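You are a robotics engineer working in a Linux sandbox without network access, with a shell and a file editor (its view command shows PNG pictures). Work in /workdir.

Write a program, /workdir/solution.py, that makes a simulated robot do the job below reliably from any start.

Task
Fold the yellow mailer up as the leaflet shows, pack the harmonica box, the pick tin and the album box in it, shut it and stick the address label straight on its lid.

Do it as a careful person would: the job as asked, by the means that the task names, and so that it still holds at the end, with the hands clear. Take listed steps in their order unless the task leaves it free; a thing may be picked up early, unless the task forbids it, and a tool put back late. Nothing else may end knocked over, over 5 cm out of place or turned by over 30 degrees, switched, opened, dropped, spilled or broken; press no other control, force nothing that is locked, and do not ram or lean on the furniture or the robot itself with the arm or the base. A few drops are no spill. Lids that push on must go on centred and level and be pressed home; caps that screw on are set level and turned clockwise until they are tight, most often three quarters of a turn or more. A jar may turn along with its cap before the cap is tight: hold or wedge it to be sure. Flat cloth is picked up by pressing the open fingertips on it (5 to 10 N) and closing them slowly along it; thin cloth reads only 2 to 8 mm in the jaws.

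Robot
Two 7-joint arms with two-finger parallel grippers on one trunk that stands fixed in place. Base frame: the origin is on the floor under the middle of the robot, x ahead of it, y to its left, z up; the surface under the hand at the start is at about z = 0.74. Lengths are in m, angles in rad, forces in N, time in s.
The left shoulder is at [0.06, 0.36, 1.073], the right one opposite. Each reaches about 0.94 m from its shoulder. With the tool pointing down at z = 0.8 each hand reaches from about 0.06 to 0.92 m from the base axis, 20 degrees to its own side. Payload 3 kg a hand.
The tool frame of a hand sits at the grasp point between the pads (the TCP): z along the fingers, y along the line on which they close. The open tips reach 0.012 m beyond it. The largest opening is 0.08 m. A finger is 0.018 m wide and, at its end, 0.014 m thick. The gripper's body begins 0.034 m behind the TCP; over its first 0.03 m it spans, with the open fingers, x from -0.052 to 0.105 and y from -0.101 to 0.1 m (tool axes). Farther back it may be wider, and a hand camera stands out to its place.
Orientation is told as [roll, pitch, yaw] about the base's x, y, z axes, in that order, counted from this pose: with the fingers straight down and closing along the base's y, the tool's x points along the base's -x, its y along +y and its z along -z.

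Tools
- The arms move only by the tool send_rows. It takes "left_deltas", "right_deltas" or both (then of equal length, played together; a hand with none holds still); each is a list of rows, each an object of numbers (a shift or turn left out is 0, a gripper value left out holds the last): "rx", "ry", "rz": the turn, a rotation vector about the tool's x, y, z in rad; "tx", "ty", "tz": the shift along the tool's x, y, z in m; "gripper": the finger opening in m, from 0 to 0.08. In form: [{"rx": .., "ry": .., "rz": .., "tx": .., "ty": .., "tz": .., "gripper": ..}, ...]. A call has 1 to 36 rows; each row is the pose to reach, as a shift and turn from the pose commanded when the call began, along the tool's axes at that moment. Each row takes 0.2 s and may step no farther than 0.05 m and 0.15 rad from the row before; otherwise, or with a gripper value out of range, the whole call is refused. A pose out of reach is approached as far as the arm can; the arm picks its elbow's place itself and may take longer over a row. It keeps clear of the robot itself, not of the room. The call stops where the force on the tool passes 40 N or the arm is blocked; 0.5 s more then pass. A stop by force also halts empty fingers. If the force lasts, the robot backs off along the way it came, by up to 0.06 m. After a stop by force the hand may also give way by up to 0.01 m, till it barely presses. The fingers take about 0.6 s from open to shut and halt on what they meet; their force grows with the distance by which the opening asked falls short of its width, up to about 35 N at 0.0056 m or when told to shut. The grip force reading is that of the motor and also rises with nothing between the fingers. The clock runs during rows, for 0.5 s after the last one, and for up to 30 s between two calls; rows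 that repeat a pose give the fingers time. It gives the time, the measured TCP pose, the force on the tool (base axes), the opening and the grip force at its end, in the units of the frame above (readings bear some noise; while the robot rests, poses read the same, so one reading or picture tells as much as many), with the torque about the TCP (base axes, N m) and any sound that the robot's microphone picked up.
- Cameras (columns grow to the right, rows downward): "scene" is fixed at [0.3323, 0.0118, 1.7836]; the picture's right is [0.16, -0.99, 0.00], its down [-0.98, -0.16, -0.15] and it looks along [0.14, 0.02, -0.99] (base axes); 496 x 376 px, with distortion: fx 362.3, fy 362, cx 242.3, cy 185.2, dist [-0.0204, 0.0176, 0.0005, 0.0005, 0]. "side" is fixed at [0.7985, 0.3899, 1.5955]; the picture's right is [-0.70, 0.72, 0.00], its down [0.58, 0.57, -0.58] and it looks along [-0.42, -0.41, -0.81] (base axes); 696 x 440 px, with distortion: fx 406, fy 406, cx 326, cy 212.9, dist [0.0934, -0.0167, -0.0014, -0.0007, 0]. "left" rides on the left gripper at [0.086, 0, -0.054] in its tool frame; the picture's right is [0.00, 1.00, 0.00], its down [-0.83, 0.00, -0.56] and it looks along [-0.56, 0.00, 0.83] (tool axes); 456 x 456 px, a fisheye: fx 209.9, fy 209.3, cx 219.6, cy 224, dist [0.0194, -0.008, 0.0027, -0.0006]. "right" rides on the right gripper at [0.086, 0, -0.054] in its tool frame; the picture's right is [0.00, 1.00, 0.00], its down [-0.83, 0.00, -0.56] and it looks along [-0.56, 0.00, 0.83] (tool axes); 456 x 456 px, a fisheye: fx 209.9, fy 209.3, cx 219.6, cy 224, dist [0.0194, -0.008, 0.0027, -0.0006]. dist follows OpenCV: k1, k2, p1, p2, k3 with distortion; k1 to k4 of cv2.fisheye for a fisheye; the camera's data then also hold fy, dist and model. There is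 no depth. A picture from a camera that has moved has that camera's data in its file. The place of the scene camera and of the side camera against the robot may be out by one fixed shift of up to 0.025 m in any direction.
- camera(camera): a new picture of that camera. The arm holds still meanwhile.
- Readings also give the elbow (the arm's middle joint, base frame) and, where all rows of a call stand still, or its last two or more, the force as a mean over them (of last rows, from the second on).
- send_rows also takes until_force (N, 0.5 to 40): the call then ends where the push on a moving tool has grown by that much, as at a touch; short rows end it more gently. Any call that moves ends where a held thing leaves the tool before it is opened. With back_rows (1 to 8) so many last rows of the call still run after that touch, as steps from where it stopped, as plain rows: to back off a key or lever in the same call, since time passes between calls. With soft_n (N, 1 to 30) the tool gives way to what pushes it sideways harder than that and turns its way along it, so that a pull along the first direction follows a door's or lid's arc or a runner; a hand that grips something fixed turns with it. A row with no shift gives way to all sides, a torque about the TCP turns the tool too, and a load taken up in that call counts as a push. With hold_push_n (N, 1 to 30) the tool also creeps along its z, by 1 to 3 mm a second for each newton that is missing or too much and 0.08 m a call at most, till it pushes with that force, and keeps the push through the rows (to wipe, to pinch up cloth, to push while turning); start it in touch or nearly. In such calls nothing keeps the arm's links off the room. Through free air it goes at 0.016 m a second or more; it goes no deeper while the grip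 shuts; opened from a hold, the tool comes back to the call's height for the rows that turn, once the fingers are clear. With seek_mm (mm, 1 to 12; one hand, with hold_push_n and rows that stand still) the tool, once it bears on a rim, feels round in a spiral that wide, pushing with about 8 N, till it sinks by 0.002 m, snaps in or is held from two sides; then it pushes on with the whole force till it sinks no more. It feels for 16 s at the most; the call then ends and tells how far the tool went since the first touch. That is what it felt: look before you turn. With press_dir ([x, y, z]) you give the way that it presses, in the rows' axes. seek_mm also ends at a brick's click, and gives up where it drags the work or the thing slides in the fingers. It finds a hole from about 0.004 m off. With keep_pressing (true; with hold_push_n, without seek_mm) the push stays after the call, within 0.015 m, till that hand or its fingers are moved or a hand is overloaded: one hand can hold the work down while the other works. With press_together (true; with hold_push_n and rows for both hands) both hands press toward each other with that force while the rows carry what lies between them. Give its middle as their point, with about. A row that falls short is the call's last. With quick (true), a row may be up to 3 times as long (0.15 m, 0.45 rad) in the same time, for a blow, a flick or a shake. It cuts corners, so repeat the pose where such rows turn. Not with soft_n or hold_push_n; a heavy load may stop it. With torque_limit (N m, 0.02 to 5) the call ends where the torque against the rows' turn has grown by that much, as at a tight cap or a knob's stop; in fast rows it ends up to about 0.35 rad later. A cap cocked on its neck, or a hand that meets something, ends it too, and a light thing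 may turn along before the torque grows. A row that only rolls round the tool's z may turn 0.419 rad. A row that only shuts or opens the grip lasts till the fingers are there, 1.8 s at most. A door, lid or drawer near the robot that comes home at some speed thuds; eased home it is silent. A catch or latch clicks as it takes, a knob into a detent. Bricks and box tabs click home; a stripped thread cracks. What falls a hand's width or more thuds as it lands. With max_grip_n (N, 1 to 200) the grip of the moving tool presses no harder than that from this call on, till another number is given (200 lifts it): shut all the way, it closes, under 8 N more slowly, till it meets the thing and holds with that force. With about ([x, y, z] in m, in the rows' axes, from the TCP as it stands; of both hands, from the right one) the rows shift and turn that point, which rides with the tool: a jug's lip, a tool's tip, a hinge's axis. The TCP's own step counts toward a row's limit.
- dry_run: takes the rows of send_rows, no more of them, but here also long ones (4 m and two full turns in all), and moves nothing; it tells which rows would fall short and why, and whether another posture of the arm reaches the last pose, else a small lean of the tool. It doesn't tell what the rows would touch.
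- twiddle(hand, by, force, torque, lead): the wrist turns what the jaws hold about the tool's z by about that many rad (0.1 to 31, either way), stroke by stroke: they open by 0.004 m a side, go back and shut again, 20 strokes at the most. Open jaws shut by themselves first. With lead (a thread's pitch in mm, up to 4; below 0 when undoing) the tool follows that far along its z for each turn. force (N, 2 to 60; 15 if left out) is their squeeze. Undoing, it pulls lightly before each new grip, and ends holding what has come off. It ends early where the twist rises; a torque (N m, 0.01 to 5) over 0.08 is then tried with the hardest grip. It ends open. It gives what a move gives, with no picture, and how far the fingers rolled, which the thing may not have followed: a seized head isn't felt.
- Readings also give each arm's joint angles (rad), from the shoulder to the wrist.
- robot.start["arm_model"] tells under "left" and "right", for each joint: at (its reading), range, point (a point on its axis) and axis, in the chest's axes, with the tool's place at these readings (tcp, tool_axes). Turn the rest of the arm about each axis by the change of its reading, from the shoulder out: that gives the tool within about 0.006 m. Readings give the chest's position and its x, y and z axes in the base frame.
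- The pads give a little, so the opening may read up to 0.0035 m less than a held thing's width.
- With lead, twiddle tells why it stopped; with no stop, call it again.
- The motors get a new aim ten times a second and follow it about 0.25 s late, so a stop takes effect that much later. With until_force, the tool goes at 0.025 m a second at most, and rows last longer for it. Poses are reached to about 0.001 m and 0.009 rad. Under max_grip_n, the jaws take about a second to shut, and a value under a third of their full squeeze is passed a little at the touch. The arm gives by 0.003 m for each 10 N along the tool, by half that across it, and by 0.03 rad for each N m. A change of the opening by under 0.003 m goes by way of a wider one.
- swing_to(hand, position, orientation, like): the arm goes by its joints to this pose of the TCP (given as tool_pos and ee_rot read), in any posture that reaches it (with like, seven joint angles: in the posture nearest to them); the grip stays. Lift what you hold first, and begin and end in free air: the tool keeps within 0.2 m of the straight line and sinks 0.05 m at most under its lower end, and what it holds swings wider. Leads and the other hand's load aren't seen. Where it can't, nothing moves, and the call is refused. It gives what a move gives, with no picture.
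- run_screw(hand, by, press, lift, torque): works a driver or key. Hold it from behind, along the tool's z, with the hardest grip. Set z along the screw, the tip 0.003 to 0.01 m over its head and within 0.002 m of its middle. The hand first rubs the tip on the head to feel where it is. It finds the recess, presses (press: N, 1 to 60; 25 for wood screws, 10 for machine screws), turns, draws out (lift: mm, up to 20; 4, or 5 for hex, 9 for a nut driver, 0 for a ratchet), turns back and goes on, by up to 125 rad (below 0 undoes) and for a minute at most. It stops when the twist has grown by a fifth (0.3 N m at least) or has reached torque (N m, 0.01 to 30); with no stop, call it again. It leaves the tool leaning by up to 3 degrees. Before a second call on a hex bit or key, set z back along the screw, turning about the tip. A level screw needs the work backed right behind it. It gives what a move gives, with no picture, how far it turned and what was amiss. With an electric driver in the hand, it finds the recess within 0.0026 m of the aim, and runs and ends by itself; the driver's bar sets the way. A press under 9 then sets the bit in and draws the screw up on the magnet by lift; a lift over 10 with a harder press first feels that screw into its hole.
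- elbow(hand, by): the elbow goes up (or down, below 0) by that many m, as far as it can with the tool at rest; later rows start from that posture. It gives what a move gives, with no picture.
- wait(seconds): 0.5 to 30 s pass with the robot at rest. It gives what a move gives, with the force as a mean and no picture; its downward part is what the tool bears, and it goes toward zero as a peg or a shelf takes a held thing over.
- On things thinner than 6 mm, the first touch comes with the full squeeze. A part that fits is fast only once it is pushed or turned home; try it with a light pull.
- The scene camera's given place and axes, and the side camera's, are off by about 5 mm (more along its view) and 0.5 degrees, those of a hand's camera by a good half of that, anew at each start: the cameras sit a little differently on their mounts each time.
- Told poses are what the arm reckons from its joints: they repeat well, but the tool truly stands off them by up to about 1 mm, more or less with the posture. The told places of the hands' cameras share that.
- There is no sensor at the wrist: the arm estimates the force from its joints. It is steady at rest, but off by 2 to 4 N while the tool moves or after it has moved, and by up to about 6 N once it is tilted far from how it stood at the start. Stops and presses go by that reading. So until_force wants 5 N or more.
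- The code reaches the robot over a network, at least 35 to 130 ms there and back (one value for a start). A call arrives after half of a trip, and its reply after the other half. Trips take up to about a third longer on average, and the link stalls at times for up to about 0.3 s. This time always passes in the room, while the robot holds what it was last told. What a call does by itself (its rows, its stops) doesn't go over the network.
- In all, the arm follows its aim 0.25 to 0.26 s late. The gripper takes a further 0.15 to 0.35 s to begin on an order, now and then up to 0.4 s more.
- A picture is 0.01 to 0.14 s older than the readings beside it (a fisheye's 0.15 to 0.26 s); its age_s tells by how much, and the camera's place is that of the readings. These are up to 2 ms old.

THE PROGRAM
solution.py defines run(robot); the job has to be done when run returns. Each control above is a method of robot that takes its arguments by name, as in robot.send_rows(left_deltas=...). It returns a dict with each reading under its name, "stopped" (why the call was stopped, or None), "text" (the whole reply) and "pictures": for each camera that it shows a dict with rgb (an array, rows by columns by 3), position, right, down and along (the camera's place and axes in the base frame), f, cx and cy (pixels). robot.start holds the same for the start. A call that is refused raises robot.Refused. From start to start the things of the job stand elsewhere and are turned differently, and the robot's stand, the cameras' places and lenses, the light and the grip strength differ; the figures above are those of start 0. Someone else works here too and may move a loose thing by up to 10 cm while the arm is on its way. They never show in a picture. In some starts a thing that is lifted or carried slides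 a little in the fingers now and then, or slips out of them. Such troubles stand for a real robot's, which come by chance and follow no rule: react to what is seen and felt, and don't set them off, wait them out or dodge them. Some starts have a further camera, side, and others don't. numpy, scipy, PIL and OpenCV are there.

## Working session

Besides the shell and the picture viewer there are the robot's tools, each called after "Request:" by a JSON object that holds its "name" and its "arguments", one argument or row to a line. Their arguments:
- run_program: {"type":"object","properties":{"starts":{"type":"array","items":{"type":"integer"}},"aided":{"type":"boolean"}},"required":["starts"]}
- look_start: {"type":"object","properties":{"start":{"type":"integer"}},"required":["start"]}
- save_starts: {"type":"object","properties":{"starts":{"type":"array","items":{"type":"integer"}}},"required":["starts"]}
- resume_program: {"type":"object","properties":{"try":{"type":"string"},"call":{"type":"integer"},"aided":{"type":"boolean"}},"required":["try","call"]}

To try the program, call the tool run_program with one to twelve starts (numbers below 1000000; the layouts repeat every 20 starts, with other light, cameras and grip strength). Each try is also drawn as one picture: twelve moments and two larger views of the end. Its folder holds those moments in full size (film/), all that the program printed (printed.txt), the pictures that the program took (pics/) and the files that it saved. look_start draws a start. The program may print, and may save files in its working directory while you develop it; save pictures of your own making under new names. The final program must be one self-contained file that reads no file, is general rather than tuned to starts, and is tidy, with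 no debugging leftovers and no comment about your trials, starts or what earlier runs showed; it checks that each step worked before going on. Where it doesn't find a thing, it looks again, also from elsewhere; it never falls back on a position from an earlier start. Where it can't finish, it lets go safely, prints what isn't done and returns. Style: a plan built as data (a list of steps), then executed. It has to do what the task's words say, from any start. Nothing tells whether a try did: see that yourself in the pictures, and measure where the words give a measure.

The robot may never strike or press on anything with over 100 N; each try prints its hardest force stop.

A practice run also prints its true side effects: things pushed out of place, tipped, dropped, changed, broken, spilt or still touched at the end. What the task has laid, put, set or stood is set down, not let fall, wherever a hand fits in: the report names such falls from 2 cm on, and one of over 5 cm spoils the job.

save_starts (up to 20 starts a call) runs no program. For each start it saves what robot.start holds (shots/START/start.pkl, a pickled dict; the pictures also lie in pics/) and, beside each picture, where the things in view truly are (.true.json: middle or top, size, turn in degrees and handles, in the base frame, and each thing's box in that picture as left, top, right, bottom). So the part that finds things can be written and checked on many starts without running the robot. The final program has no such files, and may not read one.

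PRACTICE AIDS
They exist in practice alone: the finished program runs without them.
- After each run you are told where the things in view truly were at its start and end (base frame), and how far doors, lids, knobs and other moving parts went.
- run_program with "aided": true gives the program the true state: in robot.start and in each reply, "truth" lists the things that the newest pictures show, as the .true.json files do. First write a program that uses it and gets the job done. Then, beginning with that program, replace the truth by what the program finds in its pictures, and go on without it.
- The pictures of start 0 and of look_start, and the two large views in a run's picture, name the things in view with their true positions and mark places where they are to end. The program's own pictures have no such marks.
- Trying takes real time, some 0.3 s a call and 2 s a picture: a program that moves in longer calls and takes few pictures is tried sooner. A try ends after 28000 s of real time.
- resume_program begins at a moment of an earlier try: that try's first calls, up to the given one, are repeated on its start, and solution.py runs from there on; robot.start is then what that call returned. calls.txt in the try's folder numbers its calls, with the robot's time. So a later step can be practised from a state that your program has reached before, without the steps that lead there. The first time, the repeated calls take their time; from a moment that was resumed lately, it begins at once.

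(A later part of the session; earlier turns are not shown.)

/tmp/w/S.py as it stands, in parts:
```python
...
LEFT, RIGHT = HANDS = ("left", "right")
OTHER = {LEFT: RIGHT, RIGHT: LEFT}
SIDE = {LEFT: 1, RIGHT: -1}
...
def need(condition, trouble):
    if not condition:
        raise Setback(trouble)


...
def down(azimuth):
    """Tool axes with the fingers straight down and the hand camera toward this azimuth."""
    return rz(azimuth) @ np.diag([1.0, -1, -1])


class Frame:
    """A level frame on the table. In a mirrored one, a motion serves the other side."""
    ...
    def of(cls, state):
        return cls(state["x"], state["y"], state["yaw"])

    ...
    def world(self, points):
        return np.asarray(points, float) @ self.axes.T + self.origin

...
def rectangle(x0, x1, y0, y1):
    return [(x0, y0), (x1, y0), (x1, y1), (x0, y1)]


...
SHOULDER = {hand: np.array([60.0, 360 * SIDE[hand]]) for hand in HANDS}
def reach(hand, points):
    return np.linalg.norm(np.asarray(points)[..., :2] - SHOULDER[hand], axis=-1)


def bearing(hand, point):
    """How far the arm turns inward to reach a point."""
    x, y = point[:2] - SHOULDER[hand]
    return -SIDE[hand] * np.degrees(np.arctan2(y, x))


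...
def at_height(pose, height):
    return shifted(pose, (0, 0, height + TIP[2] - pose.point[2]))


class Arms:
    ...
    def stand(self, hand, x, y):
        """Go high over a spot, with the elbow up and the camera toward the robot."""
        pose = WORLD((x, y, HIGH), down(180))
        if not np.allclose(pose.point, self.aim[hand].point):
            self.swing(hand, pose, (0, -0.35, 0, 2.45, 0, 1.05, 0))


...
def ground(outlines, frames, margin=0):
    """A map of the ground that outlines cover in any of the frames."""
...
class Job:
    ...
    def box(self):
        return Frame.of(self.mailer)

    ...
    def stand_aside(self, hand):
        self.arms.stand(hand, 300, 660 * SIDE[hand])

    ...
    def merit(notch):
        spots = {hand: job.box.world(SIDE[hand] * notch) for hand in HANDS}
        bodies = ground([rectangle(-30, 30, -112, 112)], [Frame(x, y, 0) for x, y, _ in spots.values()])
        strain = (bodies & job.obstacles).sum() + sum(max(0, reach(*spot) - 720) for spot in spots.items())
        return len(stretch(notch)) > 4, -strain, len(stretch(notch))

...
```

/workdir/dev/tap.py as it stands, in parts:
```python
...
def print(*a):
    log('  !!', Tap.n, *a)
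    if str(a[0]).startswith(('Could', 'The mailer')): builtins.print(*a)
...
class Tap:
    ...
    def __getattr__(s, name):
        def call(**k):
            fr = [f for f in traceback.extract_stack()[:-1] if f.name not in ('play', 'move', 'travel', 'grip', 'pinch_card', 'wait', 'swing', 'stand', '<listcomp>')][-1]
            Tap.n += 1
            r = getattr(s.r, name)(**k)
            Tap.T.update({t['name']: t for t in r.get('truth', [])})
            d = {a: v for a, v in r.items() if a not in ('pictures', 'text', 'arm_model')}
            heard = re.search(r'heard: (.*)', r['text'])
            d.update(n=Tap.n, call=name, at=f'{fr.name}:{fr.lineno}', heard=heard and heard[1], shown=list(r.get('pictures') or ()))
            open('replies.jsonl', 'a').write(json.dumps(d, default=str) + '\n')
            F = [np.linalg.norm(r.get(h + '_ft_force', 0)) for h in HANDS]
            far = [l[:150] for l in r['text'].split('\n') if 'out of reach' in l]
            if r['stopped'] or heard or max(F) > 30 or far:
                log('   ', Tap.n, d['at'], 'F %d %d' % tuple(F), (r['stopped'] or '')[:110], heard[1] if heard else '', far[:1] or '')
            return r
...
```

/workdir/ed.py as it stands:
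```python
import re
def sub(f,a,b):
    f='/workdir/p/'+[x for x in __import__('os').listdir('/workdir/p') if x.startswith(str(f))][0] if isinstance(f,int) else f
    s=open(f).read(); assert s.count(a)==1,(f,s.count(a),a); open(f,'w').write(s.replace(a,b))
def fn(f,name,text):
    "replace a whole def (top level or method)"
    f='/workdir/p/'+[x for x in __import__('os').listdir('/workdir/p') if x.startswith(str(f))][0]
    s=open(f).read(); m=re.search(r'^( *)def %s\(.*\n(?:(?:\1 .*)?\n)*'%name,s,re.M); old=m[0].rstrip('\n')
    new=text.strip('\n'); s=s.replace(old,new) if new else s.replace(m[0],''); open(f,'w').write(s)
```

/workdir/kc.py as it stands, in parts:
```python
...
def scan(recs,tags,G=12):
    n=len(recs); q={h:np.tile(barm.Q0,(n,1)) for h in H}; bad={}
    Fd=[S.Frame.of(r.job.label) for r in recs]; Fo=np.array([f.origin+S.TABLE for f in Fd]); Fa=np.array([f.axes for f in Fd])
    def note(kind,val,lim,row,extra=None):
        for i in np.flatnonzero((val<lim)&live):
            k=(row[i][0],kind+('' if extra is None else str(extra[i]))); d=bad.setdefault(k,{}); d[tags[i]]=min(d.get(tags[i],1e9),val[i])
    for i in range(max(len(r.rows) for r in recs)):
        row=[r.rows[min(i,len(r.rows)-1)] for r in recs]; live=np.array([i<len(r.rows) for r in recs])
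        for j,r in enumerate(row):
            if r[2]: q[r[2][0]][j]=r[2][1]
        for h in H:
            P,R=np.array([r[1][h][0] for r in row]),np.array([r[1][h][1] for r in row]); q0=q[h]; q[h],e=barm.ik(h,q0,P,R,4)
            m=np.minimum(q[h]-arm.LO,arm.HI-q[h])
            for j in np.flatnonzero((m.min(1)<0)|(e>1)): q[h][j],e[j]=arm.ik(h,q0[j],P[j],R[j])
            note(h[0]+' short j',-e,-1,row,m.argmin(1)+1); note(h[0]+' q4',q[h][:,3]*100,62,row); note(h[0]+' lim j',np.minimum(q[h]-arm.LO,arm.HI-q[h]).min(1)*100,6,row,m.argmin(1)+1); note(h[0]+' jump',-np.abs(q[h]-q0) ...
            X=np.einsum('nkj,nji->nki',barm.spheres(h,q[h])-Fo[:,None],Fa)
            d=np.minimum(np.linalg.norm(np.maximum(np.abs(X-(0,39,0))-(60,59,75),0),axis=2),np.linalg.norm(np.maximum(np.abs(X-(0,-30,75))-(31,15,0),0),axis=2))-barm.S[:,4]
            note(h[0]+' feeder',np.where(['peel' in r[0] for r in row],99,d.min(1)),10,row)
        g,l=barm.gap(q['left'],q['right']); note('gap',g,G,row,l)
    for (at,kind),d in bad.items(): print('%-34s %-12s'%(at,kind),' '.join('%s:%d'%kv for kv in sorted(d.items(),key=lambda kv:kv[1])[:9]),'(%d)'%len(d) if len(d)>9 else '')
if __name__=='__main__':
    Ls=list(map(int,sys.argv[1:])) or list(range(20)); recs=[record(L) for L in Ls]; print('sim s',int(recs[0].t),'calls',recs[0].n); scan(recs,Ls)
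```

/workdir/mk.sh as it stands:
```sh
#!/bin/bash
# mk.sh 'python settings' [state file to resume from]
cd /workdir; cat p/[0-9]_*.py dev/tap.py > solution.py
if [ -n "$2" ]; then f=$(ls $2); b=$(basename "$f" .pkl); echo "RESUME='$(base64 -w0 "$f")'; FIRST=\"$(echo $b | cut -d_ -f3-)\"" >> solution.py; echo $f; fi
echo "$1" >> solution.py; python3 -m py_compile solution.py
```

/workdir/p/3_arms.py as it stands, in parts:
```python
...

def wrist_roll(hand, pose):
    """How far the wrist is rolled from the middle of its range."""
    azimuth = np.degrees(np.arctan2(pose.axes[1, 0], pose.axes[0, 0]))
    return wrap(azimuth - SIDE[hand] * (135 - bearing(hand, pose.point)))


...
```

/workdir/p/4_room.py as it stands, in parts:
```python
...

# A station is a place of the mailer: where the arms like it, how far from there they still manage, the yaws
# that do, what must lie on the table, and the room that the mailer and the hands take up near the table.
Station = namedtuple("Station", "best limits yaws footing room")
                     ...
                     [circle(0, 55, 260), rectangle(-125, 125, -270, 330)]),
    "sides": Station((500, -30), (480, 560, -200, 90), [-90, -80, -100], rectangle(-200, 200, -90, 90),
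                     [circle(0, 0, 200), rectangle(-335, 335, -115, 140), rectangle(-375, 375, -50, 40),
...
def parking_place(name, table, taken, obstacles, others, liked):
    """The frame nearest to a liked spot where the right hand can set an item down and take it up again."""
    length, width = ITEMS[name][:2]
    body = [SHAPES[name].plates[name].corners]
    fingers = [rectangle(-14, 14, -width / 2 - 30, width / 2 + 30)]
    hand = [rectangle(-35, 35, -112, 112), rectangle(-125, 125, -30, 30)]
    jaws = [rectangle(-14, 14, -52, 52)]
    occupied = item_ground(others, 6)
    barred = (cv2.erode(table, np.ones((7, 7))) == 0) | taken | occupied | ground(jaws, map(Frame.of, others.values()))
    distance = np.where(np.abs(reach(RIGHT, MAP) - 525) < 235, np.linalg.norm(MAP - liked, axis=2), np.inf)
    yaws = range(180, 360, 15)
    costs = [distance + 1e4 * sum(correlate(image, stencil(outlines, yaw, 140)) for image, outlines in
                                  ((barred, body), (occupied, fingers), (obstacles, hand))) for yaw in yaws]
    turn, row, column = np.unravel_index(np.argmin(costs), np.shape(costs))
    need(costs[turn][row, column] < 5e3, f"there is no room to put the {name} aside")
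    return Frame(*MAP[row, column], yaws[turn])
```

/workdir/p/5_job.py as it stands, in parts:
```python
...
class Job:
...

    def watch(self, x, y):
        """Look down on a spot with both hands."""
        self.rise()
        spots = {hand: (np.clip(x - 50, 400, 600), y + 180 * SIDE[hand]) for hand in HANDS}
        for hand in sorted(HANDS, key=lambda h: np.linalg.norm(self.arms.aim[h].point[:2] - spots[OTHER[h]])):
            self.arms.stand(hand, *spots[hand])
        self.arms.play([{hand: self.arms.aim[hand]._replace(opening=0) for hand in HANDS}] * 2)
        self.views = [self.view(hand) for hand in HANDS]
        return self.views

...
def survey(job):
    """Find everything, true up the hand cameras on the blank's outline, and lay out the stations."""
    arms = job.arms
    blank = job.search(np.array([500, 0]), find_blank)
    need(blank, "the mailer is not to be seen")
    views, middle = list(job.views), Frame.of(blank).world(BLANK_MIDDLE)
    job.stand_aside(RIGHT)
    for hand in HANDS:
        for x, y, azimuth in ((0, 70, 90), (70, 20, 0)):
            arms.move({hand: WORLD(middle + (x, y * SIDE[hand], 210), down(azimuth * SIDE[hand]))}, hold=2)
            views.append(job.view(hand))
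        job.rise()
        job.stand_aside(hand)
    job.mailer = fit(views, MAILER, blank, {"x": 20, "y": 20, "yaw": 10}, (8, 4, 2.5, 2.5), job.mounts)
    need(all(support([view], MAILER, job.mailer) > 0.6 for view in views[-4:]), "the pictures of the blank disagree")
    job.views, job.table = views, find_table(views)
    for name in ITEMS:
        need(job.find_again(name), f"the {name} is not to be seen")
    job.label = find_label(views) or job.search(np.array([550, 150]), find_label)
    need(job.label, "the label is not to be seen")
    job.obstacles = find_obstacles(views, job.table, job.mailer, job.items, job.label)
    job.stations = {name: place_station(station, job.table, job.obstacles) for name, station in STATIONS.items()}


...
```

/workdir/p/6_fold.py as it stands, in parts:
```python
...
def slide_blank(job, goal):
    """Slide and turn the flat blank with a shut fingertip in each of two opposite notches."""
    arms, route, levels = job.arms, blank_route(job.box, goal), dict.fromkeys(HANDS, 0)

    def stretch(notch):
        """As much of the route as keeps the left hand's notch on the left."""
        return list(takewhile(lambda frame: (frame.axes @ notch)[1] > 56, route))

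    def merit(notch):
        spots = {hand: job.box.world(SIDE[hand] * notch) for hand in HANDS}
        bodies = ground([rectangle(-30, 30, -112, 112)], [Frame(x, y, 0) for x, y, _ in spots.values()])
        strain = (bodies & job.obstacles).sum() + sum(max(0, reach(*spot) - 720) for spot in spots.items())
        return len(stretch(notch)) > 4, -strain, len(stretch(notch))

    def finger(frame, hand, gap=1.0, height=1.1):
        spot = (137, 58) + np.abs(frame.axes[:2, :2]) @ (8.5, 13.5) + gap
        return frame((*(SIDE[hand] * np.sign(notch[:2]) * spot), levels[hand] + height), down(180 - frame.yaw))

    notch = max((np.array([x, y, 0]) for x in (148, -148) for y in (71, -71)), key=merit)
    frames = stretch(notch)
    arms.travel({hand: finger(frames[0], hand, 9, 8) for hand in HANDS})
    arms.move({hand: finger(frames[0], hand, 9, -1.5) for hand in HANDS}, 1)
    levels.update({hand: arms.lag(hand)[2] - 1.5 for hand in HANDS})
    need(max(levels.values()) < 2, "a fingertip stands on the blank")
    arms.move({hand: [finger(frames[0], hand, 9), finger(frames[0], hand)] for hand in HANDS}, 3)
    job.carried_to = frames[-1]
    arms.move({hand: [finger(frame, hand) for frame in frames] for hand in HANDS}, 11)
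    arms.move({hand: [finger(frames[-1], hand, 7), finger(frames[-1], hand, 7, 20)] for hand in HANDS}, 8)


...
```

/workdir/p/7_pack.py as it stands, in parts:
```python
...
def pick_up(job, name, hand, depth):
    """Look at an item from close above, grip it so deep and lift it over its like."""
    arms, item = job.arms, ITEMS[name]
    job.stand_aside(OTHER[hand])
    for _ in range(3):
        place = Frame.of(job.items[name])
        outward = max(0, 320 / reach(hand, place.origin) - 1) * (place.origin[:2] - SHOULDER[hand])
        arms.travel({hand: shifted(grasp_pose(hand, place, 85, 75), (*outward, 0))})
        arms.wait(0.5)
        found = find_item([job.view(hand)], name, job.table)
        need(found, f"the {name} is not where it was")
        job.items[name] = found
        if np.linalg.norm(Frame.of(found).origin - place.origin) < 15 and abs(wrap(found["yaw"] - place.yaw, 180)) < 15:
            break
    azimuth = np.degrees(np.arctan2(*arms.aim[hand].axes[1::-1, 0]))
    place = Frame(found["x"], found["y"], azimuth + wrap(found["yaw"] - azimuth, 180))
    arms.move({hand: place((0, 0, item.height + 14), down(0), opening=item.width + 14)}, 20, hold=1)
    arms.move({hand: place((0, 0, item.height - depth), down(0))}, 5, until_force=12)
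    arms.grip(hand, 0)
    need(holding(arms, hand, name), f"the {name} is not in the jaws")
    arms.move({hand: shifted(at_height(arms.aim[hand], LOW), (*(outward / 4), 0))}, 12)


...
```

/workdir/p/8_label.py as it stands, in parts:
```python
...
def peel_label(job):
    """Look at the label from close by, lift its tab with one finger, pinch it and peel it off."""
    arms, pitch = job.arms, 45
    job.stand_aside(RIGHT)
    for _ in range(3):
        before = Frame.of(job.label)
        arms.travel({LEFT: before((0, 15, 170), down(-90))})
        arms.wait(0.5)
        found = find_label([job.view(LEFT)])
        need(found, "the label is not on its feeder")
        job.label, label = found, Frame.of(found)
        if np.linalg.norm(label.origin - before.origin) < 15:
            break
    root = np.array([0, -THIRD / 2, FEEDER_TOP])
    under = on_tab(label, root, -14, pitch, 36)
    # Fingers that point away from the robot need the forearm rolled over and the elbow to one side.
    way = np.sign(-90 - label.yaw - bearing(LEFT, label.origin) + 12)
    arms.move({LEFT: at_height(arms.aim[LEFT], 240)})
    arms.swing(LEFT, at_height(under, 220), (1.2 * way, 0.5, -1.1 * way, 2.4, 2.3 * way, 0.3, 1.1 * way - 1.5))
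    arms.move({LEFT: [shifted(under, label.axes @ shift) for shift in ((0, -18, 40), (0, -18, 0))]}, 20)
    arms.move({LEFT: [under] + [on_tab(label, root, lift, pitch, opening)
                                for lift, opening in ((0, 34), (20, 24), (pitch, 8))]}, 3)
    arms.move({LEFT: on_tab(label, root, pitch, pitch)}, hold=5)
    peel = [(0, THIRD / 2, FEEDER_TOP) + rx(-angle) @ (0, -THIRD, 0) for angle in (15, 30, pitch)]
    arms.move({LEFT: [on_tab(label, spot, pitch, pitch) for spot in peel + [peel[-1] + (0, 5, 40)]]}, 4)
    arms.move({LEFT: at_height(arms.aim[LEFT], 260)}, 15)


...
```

```bash
cd /workdir && python3 - <<'EOF'
from ed import *
sub('kc.py',"d[tags[i]]=min(d.get(tags[i],1e9),val[i])","""d[tags[i]]=min(d.get(tags[i],1e9),val[i])
            if val[i]<=min(d.values()): worst[k]=' '.join('%s%s'%(row[i][1][h][0].astype(int),q[h][i]) for h in H)""")
sub('kc.py',"bad={}","bad={}; worst={}")
sub('kc.py',"    for (at,kind),d in bad.items(): print(","    for (at,kind),d in bad.items():\n      if not ('lim' in kind and (kind[-1] in '47' or 'rise' in at or 'watch' in at)): print(")
sub('kc.py',"if len(d)>9 else '')","if len(d)>9 else '',worst[at,kind] if os.environ.get('Q') else '')")
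sub(4,"[-90, -80, -100]","[-90]")
EOF
Q=1 python3 kc.py 4 10 0 2 14| cut -c1-250
```

```text
sim s 975 calls 404
pick_up:1245                       r lim j3     4:5  [ 300  660 1072][-0.76 -0.51 -0.13  2.57 -0.07  1.08 -0.84] [ 362 -315  769][ 2.66 -0.28 -2.8   2.84 -1.19  0.1  -0.17]
slide_blank:880                    l feeder     14:-11  [681 155 760][ 0.28  0.79  0.04  1.76 -0.05  0.6   0.35] [ 436 -105  760][ 0.48  0.31  0.09  2.53 -0.1   0.3   0.66]
slide_blank:884                    l feeder     14:-4  [676 145 751][ 0.29  0.8   0.04  1.76 -0.06  0.58  0.37] [441 -95 751][ 0.51  0.43  0.06  2.5  -0.13  0.21  0.69]
slide_blank:886                    l feeder     14:9  [668 128 751][ 0.32  0.8   0.04  1.77 -0.06  0.58  0.4 ] [ 433 -111  751][ 0.52  0.47  0.06  2.46 -0.13  0.21  0.7 ]
pick_up:1235                       gap82        4:11  [ 268 -259  993][-0.93 -0.83  1.89  1.69  0.83  1.25 -0.18] [ 300 -660 1072][-0.76 -0.51 -0.13  2.57 -0.07  1.08 -0.84]
pick_up:1235                       gap52        4:-40  [ 268 -259  837][-1.04 -1.01  2.11  1.73  1.02  1.03 -0.27] [ 300 -660 1072][-0.76 -0.51 -0.13  2.57 -0.07  1.08 -0.84]
pick_up:1244                       gap52        4:-34  [ 268 -259  818][-1.05 -1.04  2.13  1.72  1.04  1.01 -0.28] [ 300 -660 1072][-0.76 -0.51 -0.13  2.57 -0.07  1.08 -0.84]
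pick_up:1245                       gap52        4:-3  [ 268 -259  769][-1.1  -1.12  2.2   1.69  1.09  0.95 -0.29] [ 300 -660 1072][-0.76 -0.51 -0.13  2.57 -0.07  1.08 -0.84]
pick_up:1248                       gap52        4:-23  [ 268 -259  797][-1.07 -1.07  2.17  1.71  1.06  0.98 -0.28] [ 300 -660 1072][-0.76 -0.51 -0.13  2.57 -0.07  1.08 -0.84]
clear_the_way:1279                 gap52        4:-9  [ 280 -239  797][-1.07 -1.04  2.16  1.78  1.07  0.96 -0.4 ] [ 300 -660 1072][-0.76 -0.51 -0.13  2.57 -0.07  1.08 -0.84]
raise_front_wall:907               gap55        10:-2  [674 -71 779][ 0.47  1.04  0.21  1.22 -0.23  0.9  -1.79] [ 531 -196  784][ 0.14  0.5   0.34  2.3   1.7  -0.04 -2.02]
raise_front_wall:908               gap55        10:0  [674 -71 764][ 0.47  1.07  0.21  1.2  -0.24  0.89 -1.79] [ 531 -196  769][ 0.17  0.54  0.3   2.24  1.85 -0.03 -2.18]
raise_front_wall:909               gap55        10:2  [674 -71 755][ 0.47  1.09  0.21  1.19 -0.24  0.88 -1.79] [ 531 -196  759][ 0.21  0.57  0.25  2.22  1.93 -0.02 -2.25]
raise_front_wall:913               gap55        10:4  [664 -80 752][ 0.47  1.06  0.21  1.28 -0.24  0.77 -1.77] [ 531 -196  751][ 0.24  0.59  0.21  2.2   1.97  0.   -2.3 ]
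raise_front_wall:916               gap55        10:-8  [ 594 -141  794][ 0.31  1.08  0.51  1.25  0.01  0.99 -1.83] [ 531 -196  751][ 0.24  0.59  0.21  2.2   1.97  0.   -2.3 ]
raise_front_wall:919               gap55        10:3  [ 604 -132  801][ 0.3   1.08  0.51  1.23  0.01  1.02 -1.84] [ 531 -196  751][ 0.24  0.59  0.21  2.2   1.97  0.   -2.3 ]
rise:769<bring the                 r jump       2:-167  [612 -69 808][ 0.37  0.84  0.35  1.55 -0.36  0.81  0.86] [ 307 -226  808][ 1.91 -0.07 -1.62  3.04 -0.63  0.13  0.92]
take_front_middle:1009             l q4         10:49  [ 687  -99 1072][ 0.52  1.02  0.38  0.5  -0.32  1.65 -3.29] [ 300 -660 1072][-0.76 -0.51 -0.13  2.57 -0.07  1.08 -0.84]
roll_side:1110                     gap85        2:10 10:10  [ 535 -148  971][ 0.6   0.48  0.23  1.71 -0.    0.81 -0.78] [ 468 -274  789][ 0.7   0.32 -0.39  2.62  0.49  0.25 -0.15]
roll_side:1114                     gap85        2:9 10:9  [ 535 -148  971][ 0.6   0.48  0.23  1.71 -0.    0.81 -0.78] [ 468 -284  778][ 0.64  0.35 -0.35  2.62  0.54  0.23 -0.22]
shut_lid:1199                      gap88        2:11 4:11 10:11 0:11 14:11  [471 -75 834][-0.01  0.66  0.82  2.24  0.6   0.05 -1.56] [ 472 -166  827][ 0.6   0.24 -0.23  2.51  1.32  0.58 -0.82]
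peel_label:1359                    l lim j5     0:0  [476 345 822][ 1.51  0.63 -1.18  2.68  2.86  0.54 -0.64] [ 300 -660 1072][-0.76 -0.51 -0.13  2.57 -0.07  1.08 -0.84]
peel_label:1365                    l lim j5     4:1  [ 563  281 1012][ 1.4  -0.11 -1.19  2.28  2.85 -0.13 -1.39] [ 300 -660 1072][-0.76 -0.51 -0.13  2.57 -0.07  1.08 -0.84]
peel_label:1360                    l lim j5     0:2  [486 345 822][ 1.48  0.64 -1.16  2.65  2.84  0.54 -0.63] [ 300 -660 1072][-0.76 -0.51 -0.13  2.57 -0.07  1.08 -0.84]
```

```bash
cd /workdir && python3 - <<'EOF'
from ed import *
sub(6,'''    def merit(notch):
        spots = {hand: job.box.world(SIDE[hand] * notch) for hand in HANDS}
        bodies = ground([rectangle(-30, 30, -112, 112)], [Frame(x, y, 0) for x, y, _ in spots.values()])
''','''    def merit(notch, azimuths):
        spots = {hand: job.box.world(SIDE[hand] * notch) for hand in HANDS}
        bodies = ground(HAND, [Frame(*spots[hand][:2], azimuths[hand]) for hand in HANDS], 12)
''')
sub(6,'''        spot = (137, 58) + np.abs(frame.axes[:2, :2]) @ (8.5, 13.5) + gap
        return frame((*(SIDE[hand] * np.sign(notch[:2]) * spot), levels[hand] + height), down(180 - frame.yaw))

    notch = max((np.array([x, y, 0]) for x in (148, -148) for y in (71, -71)), key=merit)
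''','''        axes = down(azimuths[hand] - frame.yaw)
        spot = (137, 58) + np.abs(axes[:2, :2]) @ (8.5, 13.5) + gap
        return frame((*(SIDE[hand] * np.sign(notch[:2]) * spot), levels[hand] + height), axes)

    notch, azimuths = max(((np.array([x, y, 0]), {LEFT: azimuth, RIGHT: 180}) for azimuth in (180, 220, 140)
                           for x in (148, -148) for y in (71, -71)), key=lambda choice: merit(*choice))
''')
sub(4,"    hand = [rectangle(-35, 35, -112, 112), rectangle(-125, 125, -30, 30)]\n","")
sub(4,"(obstacles, hand)","(obstacles, HAND)")
sub(4,"\n# A station is","HAND = [rectangle(-35, 35, -112, 112), rectangle(-125, 125, -30, 30)]\n\n# A station is")
sub(3,'''def wrist_roll(''','''def within_reach(hand, point, least, most):
    """The nearest spot that lies so far from the shoulder."""
    radius = reach(hand, point)
    return SHOULDER[hand] + (point[:2] - SHOULDER[hand]) * np.clip(radius, least, most) / radius


def wrist_roll(''')
sub(5,'''    def watch(self''','''    def stand_alone(self, hand, point):
        """Bring one hand high over a point, with the other out of its way."""
        self.stand_aside(OTHER[hand])
        self.arms.stand(hand, *within_reach(hand, point, 400, 650))

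    def watch(self''')
sub(7,"    job.stand_aside(OTHER[hand])\n","    job.stand_alone(hand, Frame.of(job.items[name]).origin)\n")
sub(7,"outward = max(0, 320 / reach(hand, place.origin) - 1) * (place.origin[:2] - SHOULDER[hand])","outward = within_reach(hand, place.origin, 320, 760) - place.origin[:2]")
sub(8,"    job.stand_aside(RIGHT)\n","    job.stand_alone(LEFT, Frame.of(job.label).origin)\n")
sub(8,"np.sign(-90 - label.yaw - bearing(LEFT, label.origin) + 12)","1 if label.yaw + 90 + bearing(LEFT, label.origin) < -4 else -1")
sub(8,"(1.2 * way, 0.5, -1.1 * way, 2.4, 2.3 * way, 0.3, 1.1 * way - 1.5)","(1.3 * way, 0.8, -1.2 * way, 2.4, 2.2 * way, 0.6, 1.2 * way - 1.55)")
sub(8,"at_height(under, 220)","at_height(under, 190)")
EOF
Q=1 python3 kc.py | cut -c1-270
```

```text
sim s 983 calls 411
slide_blank:899                    l short j2   10:-24  [ 721 -167  751][ 0.65  1.45  0.08  0.49 -0.09  1.1   0.69] [ 410 -308  751][ 0.04  0.35  0.02  2.79 -0.62  0.01  0.67]
slide_blank:899                    l q4         10:10  [377 -75 751][ 0.95  1.73 -0.1   0.1   0.09  1.99  0.93] [ 670 -220  751][-0.11  0.77  0.31  1.88 -0.41  0.56  0.47]
pick_up:1248                       gap82        4:11  [ 268 -259  993][ 1.12  0.39  0.14  1.74 -0.06  1.01  0.33] [ 300 -660 1072][-0.76 -0.51 -0.13  2.57 -0.07  1.08 -0.84]
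slide_blank:899                    l short j4   10:-165  [377 -75 751][ 0.95  1.73 -0.1   0.1   0.09  1.99  0.93] [ 670 -220  751][-0.11  0.77  0.31  1.88 -0.41  0.56  0.47]
slide_blank:899                    gap68        10:5  [465 -11 751][ 0.75  1.73 -0.1   0.1   0.09  1.97  0.73] [ 641 -301  751][-0.23  0.7   0.3   2.03 -0.42  0.48  0.39]
slide_blank:899                    gap55        10:-3  [447 -18 751][ 0.78  1.73 -0.1   0.1   0.09  1.99  0.76] [ 650 -289  751][-0.21  0.72  0.3   1.99 -0.42  0.5   0.4 ]
slide_blank:899                    gap65        10:-36  [401 -48 751][ 0.89  1.73 -0.1   0.1   0.09  2.01  0.86] [ 666 -249  751][-0.14  0.76  0.31  1.9  -0.41  0.55  0.45]
slide_blank:900                    l short j4   10:-177  [371 -69 764][ 0.96  1.73 -0.1   0.1   0.09  2.04  0.93] [ 676 -226  764][-0.09  0.78  0.31  1.86 -0.41  0.57  0.49]
slide_blank:900                    l q4         10:10  [371 -69 764][ 0.96  1.73 -0.1   0.1   0.09  2.04  0.93] [ 676 -226  764][-0.09  0.78  0.31  1.86 -0.41  0.57  0.49]
slide_blank:900                    gap65        10:4  [371 -69 764][ 0.96  1.73 -0.1   0.1   0.09  2.04  0.93] [ 676 -226  764][-0.11  0.76  0.32  1.85 -0.4   0.59  0.47]
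rise:775<bring the                 l short j4   10:-305  [ 371  -69 1034][ 0.94  1.7   0.    0.1  -0.    2.59  0.94] [ 676 -226 1034][-0.23  0.36  0.49  1.84 -0.19  1.    0.34]
rise:775<bring the                 l q4         10:10  [ 371  -69 1072][ 1.54  1.21  1.41  0.1  -1.78  2.28  0.79] [ 676 -226 1072][-0.23  0.31  0.5   1.79 -0.17  1.08  0.32]
rise:775<bring the                 gap68        10:7  [371 -69 808][ 0.94  1.73 -0.    0.1   0.    2.14  0.94] [ 676 -226  808][-0.14  0.67  0.36  1.88 -0.37  0.66  0.45]
rise:775<bring the                 l jump       10:-177  [ 371  -69 1072][ 1.54  1.21  1.41  0.1  -1.78  2.28  0.79] [ 676 -226 1072][-0.23  0.31  0.5   1.79 -0.17  1.08  0.32]
rise:775<bring the                 gap72        10:-82  [ 371  -69 1072][ 1.54  1.21  1.41  0.1  -1.78  2.28  0.79] [ 676 -226 1072][-0.24  0.28  0.5   1.73 -0.15  1.16  0.31]
watch:790<bring the                l short j4   10:-410  [ 371  -69 1072][ 1.85  1.33  1.23  0.1  -1.78  2.34  0.82] [ 474 -358 1072][ 0.   -0.41  0.    2.49  0.    1.06  0.  ]
watch:790<bring the                l q4         10:10  [ 371  -69 1072][ 1.85  1.33  1.23  0.1  -1.78  2.34  0.82] [ 474 -358 1072][ 0.   -0.41  0.    2.49  0.    1.06  0.  ]
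rise:775<bring the                 r jump       2:-167  [612 -69 808][ 0.37  0.84  0.35  1.55 -0.36  0.81  0.86] [ 307 -226  808][ 1.91 -0.07 -1.62  3.04 -0.63  0.13  0.92]
raise_front_wall:932               l lim j6     1:1  [362  45 796][ 1.34  0.49 -0.6   2.76 -0.41 -0.56  0.53] [468 -52 751][ 0.71  0.58 -0.12  2.18  0.8   0.63 -2.5 ]
hold_side_chain:968                l jump       9:-147  [282  -4 824][ 1.45  0.2  -0.45  2.63 -1.1   0.27  2.08] [ 406 -329  936][ 0.12 -0.16 -0.48  2.7   0.95  1.26  0.6 ]
roll_side:1123                     gap85        10:10 2:10  [ 535 -148  971][ 0.6   0.48  0.23  1.71 -0.    0.81 -0.78] [ 468 -274  789][ 0.7   0.32 -0.39  2.62  0.49  0.25 -0.15]
roll_side:1127                     gap85        10:9 2:9  [ 535 -148  971][ 0.6   0.48  0.23  1.71 -0.    0.81 -0.78] [ 468 -284  778][ 0.64  0.35 -0.35  2.62  0.54  0.23 -0.22]
shut_lid:1212                      gap88        2:11 3:11 4:11 17:11 7:11 10:11 6:11 13:11 11:11 (20) [471 -75 834][-0.01  0.66  0.82  2.24  0.6   0.05 -1.56] [ 472 -166  827][ 0.6   0.24 -0.23  2.51  1.32  0.58 -0.82]
```

```bash
cd /workdir && python3 - <<'EOF'
from ed import *
fn(6,'stretch','''
    def stretch(notch):
        """As much of the route as keeps the left hand's notch on the left and within its reach."""
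        return list(takewhile(lambda frame: (frame.axes @ notch)[1] > 56 and reach(LEFT, frame.world(notch)) < 775, route))
''')
fn(6,'merit','''
    def merit(notch, azimuths):
        bodies = ground(HAND, [Frame(*job.box.world(SIDE[hand] * notch)[:2], azimuths[hand]) for hand in HANDS], 12)
        return min(len(stretch(notch)), 7), -(bodies & job.obstacles).sum(), len(stretch(notch))
''')
sub(6,"    frames = stretch(notch)\n","    frames = stretch(notch)\n    need(frames, \"the blank is out of reach\")\n")
sub('dev/tap.py',"heard=heard and heard[1],","heard=heard and heard[1], text=r['text'][:600] if 'out of reach' in r['text'] else '',")
EOF
python3 kc.py | cut -c1-170; ./mk.sh 'USE_TRUTH=True'
```

```text
sim s 983 calls 411
pick_up:1247                       gap82        4:11  
raise_front_wall:919               gap55        10:-2  
raise_front_wall:920               gap55        10:0  
raise_front_wall:921               gap55        10:2  
raise_front_wall:925               gap55        10:4  
raise_front_wall:928               gap55        10:-8  
raise_front_wall:931               gap55        10:3  
rise:775<bring the                 r jump       2:-167  
take_front_middle:1021             l q4         10:49  
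raise_front_wall:931               l lim j6     1:1  
hold_side_chain:967                l jump       9:-147  
roll_side:1122                     gap85        2:10 10:10  
roll_side:1126                     gap85        2:9 10:9  
shut_lid:1211                      gap88        2:11 3:11 4:11 17:11 7:11 10:11 6:11 13:11 11:11 (20) 
```

Request:
{"name": "run_program", "arguments": {
  "starts": [100,101,102,104,105,107,109,110,114,119],
  "aided": true
}}

```text
start 100: the program ran to its end; ended at 769 s after 326 calls; force stops 0; side effects: none; picture: runs/032_start100/film.png
truly, at the start (base frame, m): yellow mailer middle [0.486, 0.079, 0.742], turned 138.0 degrees; harmonica box middle [0.305, -0.247, 0.75], turned 3.0 degrees; yellow mailer inside top [0.483, 0.076, 0.743], turned 138.0 degrees; pick tin middle [0.629, -0.18, 0.748], turned 91.0 degrees; album box middle [0.439, -0.325, 0.748], turned 93.0 degrees; address label middle [0.527, 0.345, 0.815], turned -90.0 degrees; yellow mailer front wall middle [0.548, 0.147, 0.742], turned to -0.0 degrees (shut 90.0, open 0.0); yellow mailer right front ear middle [0.465, 0.22, 0.742], turned to -0.0 degrees (shut 90.0, open 0.0); yellow mailer right outer wall middle [0.394, 0.162, 0.742], turned to 0.0 degrees (shut 90.0, open 0.0); yellow mailer left front ear middle [0.628, 0.072, 0.742], turned to -0.0 degrees (shut 90.0, open 0.0); yellow mailer back wall middle [0.424, 0.011, 0.742], turned to -0.0 degrees (shut 90.0, open 0.0); yellow mailer left outer wall middle [0.578, -0.004, 0.742], turned to 0.0 degrees (shut 90.0, open 0.0); yellow mailer right wall top middle [0.365, 0.189, 0.742], turned to -0.0 degrees (shut 90.0, open 0.0); yellow mailer right back ear middle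 [0.344, 0.086, 0.742], turned to -0.0 degrees (shut 90.0, open 0.0); yellow mailer left lid wing middle [0.44, -0.125, 0.742], turned to -0.0 degrees (shut 90.0, open 0.0); label feeder middle [0.566, 0.345, 0.777], turned -90.0 degrees
truly, at the end (base frame, m): yellow mailer middle [0.483, -0.123, 0.741], turned -90.0 degrees; harmonica box middle [0.671, -0.34, 0.75], turned 0.0 degrees; yellow mailer inside top [0.487, -0.123, 0.743], turned -90.0 degrees; pick tin middle [0.284, 0.272, 0.748], turned 45.0 degrees; album box middle [0.752, -0.304, 0.748], turned 90.0 degrees; address label middle [0.527, 0.345, 0.815], turned -90.0 degrees; yellow mailer tuck flap middle [0.549, -0.123, 0.954], turned to -0.7 degrees (shut 90.0, open 0.0); yellow mailer left lid wing middle [0.544, -0.02, 0.867], turned to 0.1 degrees (shut 90.0, open 0.0); yellow mailer right lid wing middle [0.544, -0.227, 0.867], turned to 0.1 degrees (shut 90.0, open 0.0); yellow mailer left wall top middle [0.482, -0.038, 0.813], turned to 86.5 degrees (shut 90.0, open 0.0); yellow mailer lid middle [0.544, -0.123, 0.867], turned to -0.8 degrees (shut 90.0, open 0.0); yellow mailer left outer wall middle [0.482, -0.035, 0.777], turned to 89.6 degrees (shut 90.0, open 0.0); yellow mailer left inner wall middle [0.482, -0.042, 0.778], turned to 92.9 degrees (shut 90.0, open 0.0); yellow mailer left front ear middle [0.452, -0.038, 0.775], turned to 89.5 degrees (shut 90.0, open 0.0); yellow mailer left back ear middle [0.515, -0.038, 0.776], turned to 89.5 degrees (shut 90.0, open 0.0); yellow mailer right inner wall middle [0.483, -0.325, 0.743], turned to 0.8 degrees (shut 90.0, open 0.0)
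truly, parts that move: yellow mailer front wall turns from 90 (shut) to 0 (open) degrees: -0 at the start, -0 to 155.1 on the way, 90.9 at the end; yellow mailer right front ear turns from 90 (shut) to 0 (open) degrees: -0 at the start, -53.1 to 159.5 on the way, 92.7 at the end; yellow mailer right outer wall turns from 90 (shut) to 0 (open) degrees: 0 at the start, -0.8 to 1.6 on the way, 0.1 at the end; yellow mailer left front ear turns from 90 (shut) to 0 (open) degrees: -0 at the start, -53.1 to 159.3 on the way, 89.5 at the end; yellow mailer back wall turns from 90 (shut) to 0 (open) degrees: -0 at the start, -0 to 139.7 on the way, 88.1 at the end; yellow mailer left outer wall turns from 90 (shut) to 0 (open) degrees: 0 at the start, 0 to 90.4 on the way, 89.6 at the end; yellow mailer right wall top turns from 90 (shut) to 0 (open) degrees: -0 at the start, -0.8 to 0.1 on the way, -0.7 at the end; yellow mailer right back ear turns from 90 (shut) to 0 (open) degrees: -0 at the start, -7.3 to 143.7 on the way, 83.2 at the end
Could not roll the right side wall: 4 tries to roll the right side wall failed

start 101: the program ran to its end; ended at 771 s after 320 calls; force stops 4, the hardest at 43 N; side effects: none; picture: runs/032_start101/film.png
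truly, at the start (base frame, m): yellow mailer middle [0.459, 0.008, 0.742], turned -38.0 degrees; harmonica box middle [0.386, -0.168, 0.75], turned -25.0 degrees; yellow mailer inside top [0.461, 0.012, 0.743], turned -38.0 degrees; pick tin middle [0.546, -0.204, 0.748], turned -79.0 degrees; album box middle [0.712, -0.227, 0.748], turned 42.0 degrees; address label middle [0.636, 0.343, 0.815], turned -70.0 degrees; yellow mailer left lid wing middle [0.49, 0.215, 0.742], turned to -0.0 degrees (shut 90.0, open 0.0); yellow mailer lid middle [0.571, 0.152, 0.742], turned to -0.0 degrees (shut 90.0, open 0.0); yellow mailer tuck flap middle [0.625, 0.22, 0.741], turned to 0.0 degrees (shut 90.0, open 0.0); yellow mailer left back ear middle [0.428, 0.148, 0.742], turned to -0.0 degrees (shut 90.0, open 0.0); yellow mailer back wall middle [0.516, 0.081, 0.742], turned to -0.0 degrees (shut 90.0, open 0.0); label feeder middle [0.672, 0.357, 0.777], turned -70.0 degrees; yellow mailer right lid wing middle [0.652, 0.088, 0.742], turned to -0.0 degrees (shut 90.0, open 0.0); yellow mailer left outer wall middle [0.361, 0.085, 0.742], turned to 0.0 degrees (shut 90.0, open 0.0); yellow mailer right back ear middle [0.601, 0.011, 0.742], turned to -0.0 degrees (shut 90.0, open 0.0); yellow mailer left wall top middle [0.331, 0.109, 0.742], turned to -0.0 degrees (shut 90.0, open 0.0)
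truly, at the end (base frame, m): yellow mailer middle [0.484, -0.095, 0.742], turned -87.0 degrees; harmonica box middle [0.788, -0.255, 0.75], turned -90.0 degrees; yellow mailer inside top [0.488, -0.095, 0.743], turned -87.0 degrees; pick tin middle [0.366, 0.216, 0.748], turned -150.0 degrees; album box middle [0.756, -0.156, 0.748], turned 75.0 degrees; address label middle [0.636, 0.343, 0.815], turned -70.0 degrees; yellow mailer left lid wing middle [0.56, 0.012, 0.865], turned to 0.1 degrees (shut 90.0, open 0.0); yellow mailer right lid wing middle [0.57, -0.194, 0.865], turned to 0.2 degrees (shut 90.0, open 0.0); yellow mailer tuck flap middle [0.583, -0.09, 0.95], turned to -0.2 degrees (shut 90.0, open 0.0); yellow mailer left inner wall middle [0.479, 0.009, 0.826], turned to 31.4 degrees (shut 90.0, open 0.0); yellow mailer left wall top middle [0.477, 0.037, 0.8], turned to 56.4 degrees (shut 90.0, open 0.0); yellow mailer lid middle [0.565, -0.091, 0.865], turned to -0.2 degrees (shut 90.0, open 0.0); yellow mailer right front ear middle [0.457, -0.181, 0.775], turned to 92.2 degrees (shut 90.0, open 0.0); yellow mailer right back ear middle [0.526, -0.18, 0.78], turned to 84.8 degrees (shut 90.0, open 0.0); yellow mailer left outer wall middle [0.478, 0.015, 0.769], turned to 51.1 degrees (shut 90.0, open 0.0); yellow mailer left back ear middle [0.518, -0.006, 0.78], turned to 84.4 degrees (shut 90.0, open 0.0)
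truly, parts that move: yellow mailer left lid wing turns from 90 (shut) to 0 (open) degrees: -0 at the start, -0 to 0.1 on the way, 0.1 at the end; yellow mailer lid turns from 90 (shut) to 0 (open) degrees: -0 at the start, -2.1 to 2.9 on the way, -0.2 at the end; yellow mailer tuck flap turns from 90 (shut) to 0 (open) degrees: 0 at the start, -1.3 to 1 on the way, -0.2 at the end; yellow mailer left back ear turns from 90 (shut) to 0 (open) degrees: -0 at the start, -8.8 to 144.9 on the way, 84.4 at the end; yellow mailer back wall turns from 90 (shut) to 0 (open) degrees: -0 at the start, -0 to 140.5 on the way, 77.2 at the end; yellow mailer right lid wing turns from 90 (shut) to 0 (open) degrees: -0 at the start, -0 to 0.3 on the way, 0.2 at the end; yellow mailer left outer wall turns from 90 (shut) to 0 (open) degrees: 0 at the start, 0 to 90.4 on the way, 51.1 at the end; yellow mailer right back ear turns from 90 (shut) to 0 (open) degrees: -0 at the start, -8.8 to 147.3 on the way, 84.8 at the end
Could not roll the left side wall: 4 tries to roll the left side wall failed

start 102: the program ran to its end; ended at 1122 s after 480 calls; force stops 1, the hardest at 40 N; side effects: none; picture: runs/032_start102/film.png
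truly, at the start (base frame, m): yellow mailer middle [0.391, -0.049, 0.742], turned -60.0 degrees; harmonica box middle [0.349, -0.404, 0.75], turned 33.0 degrees; yellow mailer inside top [0.394, -0.047, 0.743], turned -60.0 degrees; pick tin middle [0.615, -0.41, 0.748], turned -127.0 degrees; album box middle [0.47, -0.347, 0.748], turned 33.0 degrees; address label middle [0.541, 0.223, 0.815], turned -87.0 degrees; yellow mailer right inner wall middle [0.49, -0.223, 0.742], turned to -0.0 degrees (shut 90.0, open 0.0); yellow mailer right wall top middle [0.471, -0.19, 0.742], turned to -0.0 degrees (shut 90.0, open 0.0); yellow mailer left lid wing middle [0.498, 0.131, 0.742], turned to -0.0 degrees (shut 90.0, open 0.0); yellow mailer left back ear middle [0.415, 0.092, 0.742], turned to -0.0 degrees (shut 90.0, open 0.0); yellow mailer lid middle [0.549, 0.042, 0.742], turned to -0.0 degrees (shut 90.0, open 0.0); yellow mailer back wall middle [0.471, -0.003, 0.742], turned to -0.0 degrees (shut 90.0, open 0.0); yellow mailer right outer wall middle [0.452, -0.156, 0.742], turned to 0.0 degrees (shut 90.0, open 0.0); yellow mailer right front ear middle [0.367, -0.189, 0.742], turned to -0.0 degrees (shut 90.0, open 0.0); label feeder middle [0.58, 0.225, 0.777], turned -87.0 degrees; yellow mailer tuck flap middle [0.624, 0.085, 0.741], turned to 0.0 degrees (shut 90.0, open 0.0)
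truly, at the end (base frame, m): yellow mailer middle [0.473, -0.128, 0.741], turned -180.0 degrees; harmonica box middle [0.471, -0.132, 0.769], turned -1.0 degrees; yellow mailer inside top [0.473, -0.132, 0.743], turned -180.0 degrees; pick tin middle [0.447, -0.127, 0.751], turned 90.0 degrees; album box middle [0.497, -0.13, 0.751], turned -90.0 degrees; address label middle [0.451, -0.127, 0.812], turned -179.0 degrees; yellow mailer right wall top middle [0.388, -0.128, 0.813], turned to 89.5 degrees (shut 90.0, open 0.0); yellow mailer lid middle [0.473, -0.131, 0.81], turned to 93.1 degrees (shut 90.0, open 0.0); yellow mailer front wall middle [0.473, -0.072, 0.777], turned to 90.3 degrees (shut 90.0, open 0.0); yellow mailer tuck flap middle [0.473, -0.075, 0.776], turned to 86.4 degrees (shut 90.0, open 0.0); yellow mailer right front ear middle [0.388, -0.097, 0.775], turned to 89.5 degrees (shut 90.0, open 0.0); yellow mailer right lid wing middle [0.399, -0.132, 0.784], turned to 96.6 degrees (shut 90.0, open 0.0); yellow mailer left wall top middle [0.558, -0.128, 0.813], turned to 86.2 degrees (shut 90.0, open 0.0); yellow mailer right inner wall middle [0.392, -0.128, 0.778], turned to 89.9 degrees (shut 90.0, open 0.0); yellow mailer right outer wall middle [0.384, -0.128, 0.777], turned to 89.6 degrees (shut 90.0, open 0.0); yellow mailer back wall middle [0.473, -0.185, 0.777], turned to 89.3 degrees (shut 90.0, open 0.0)
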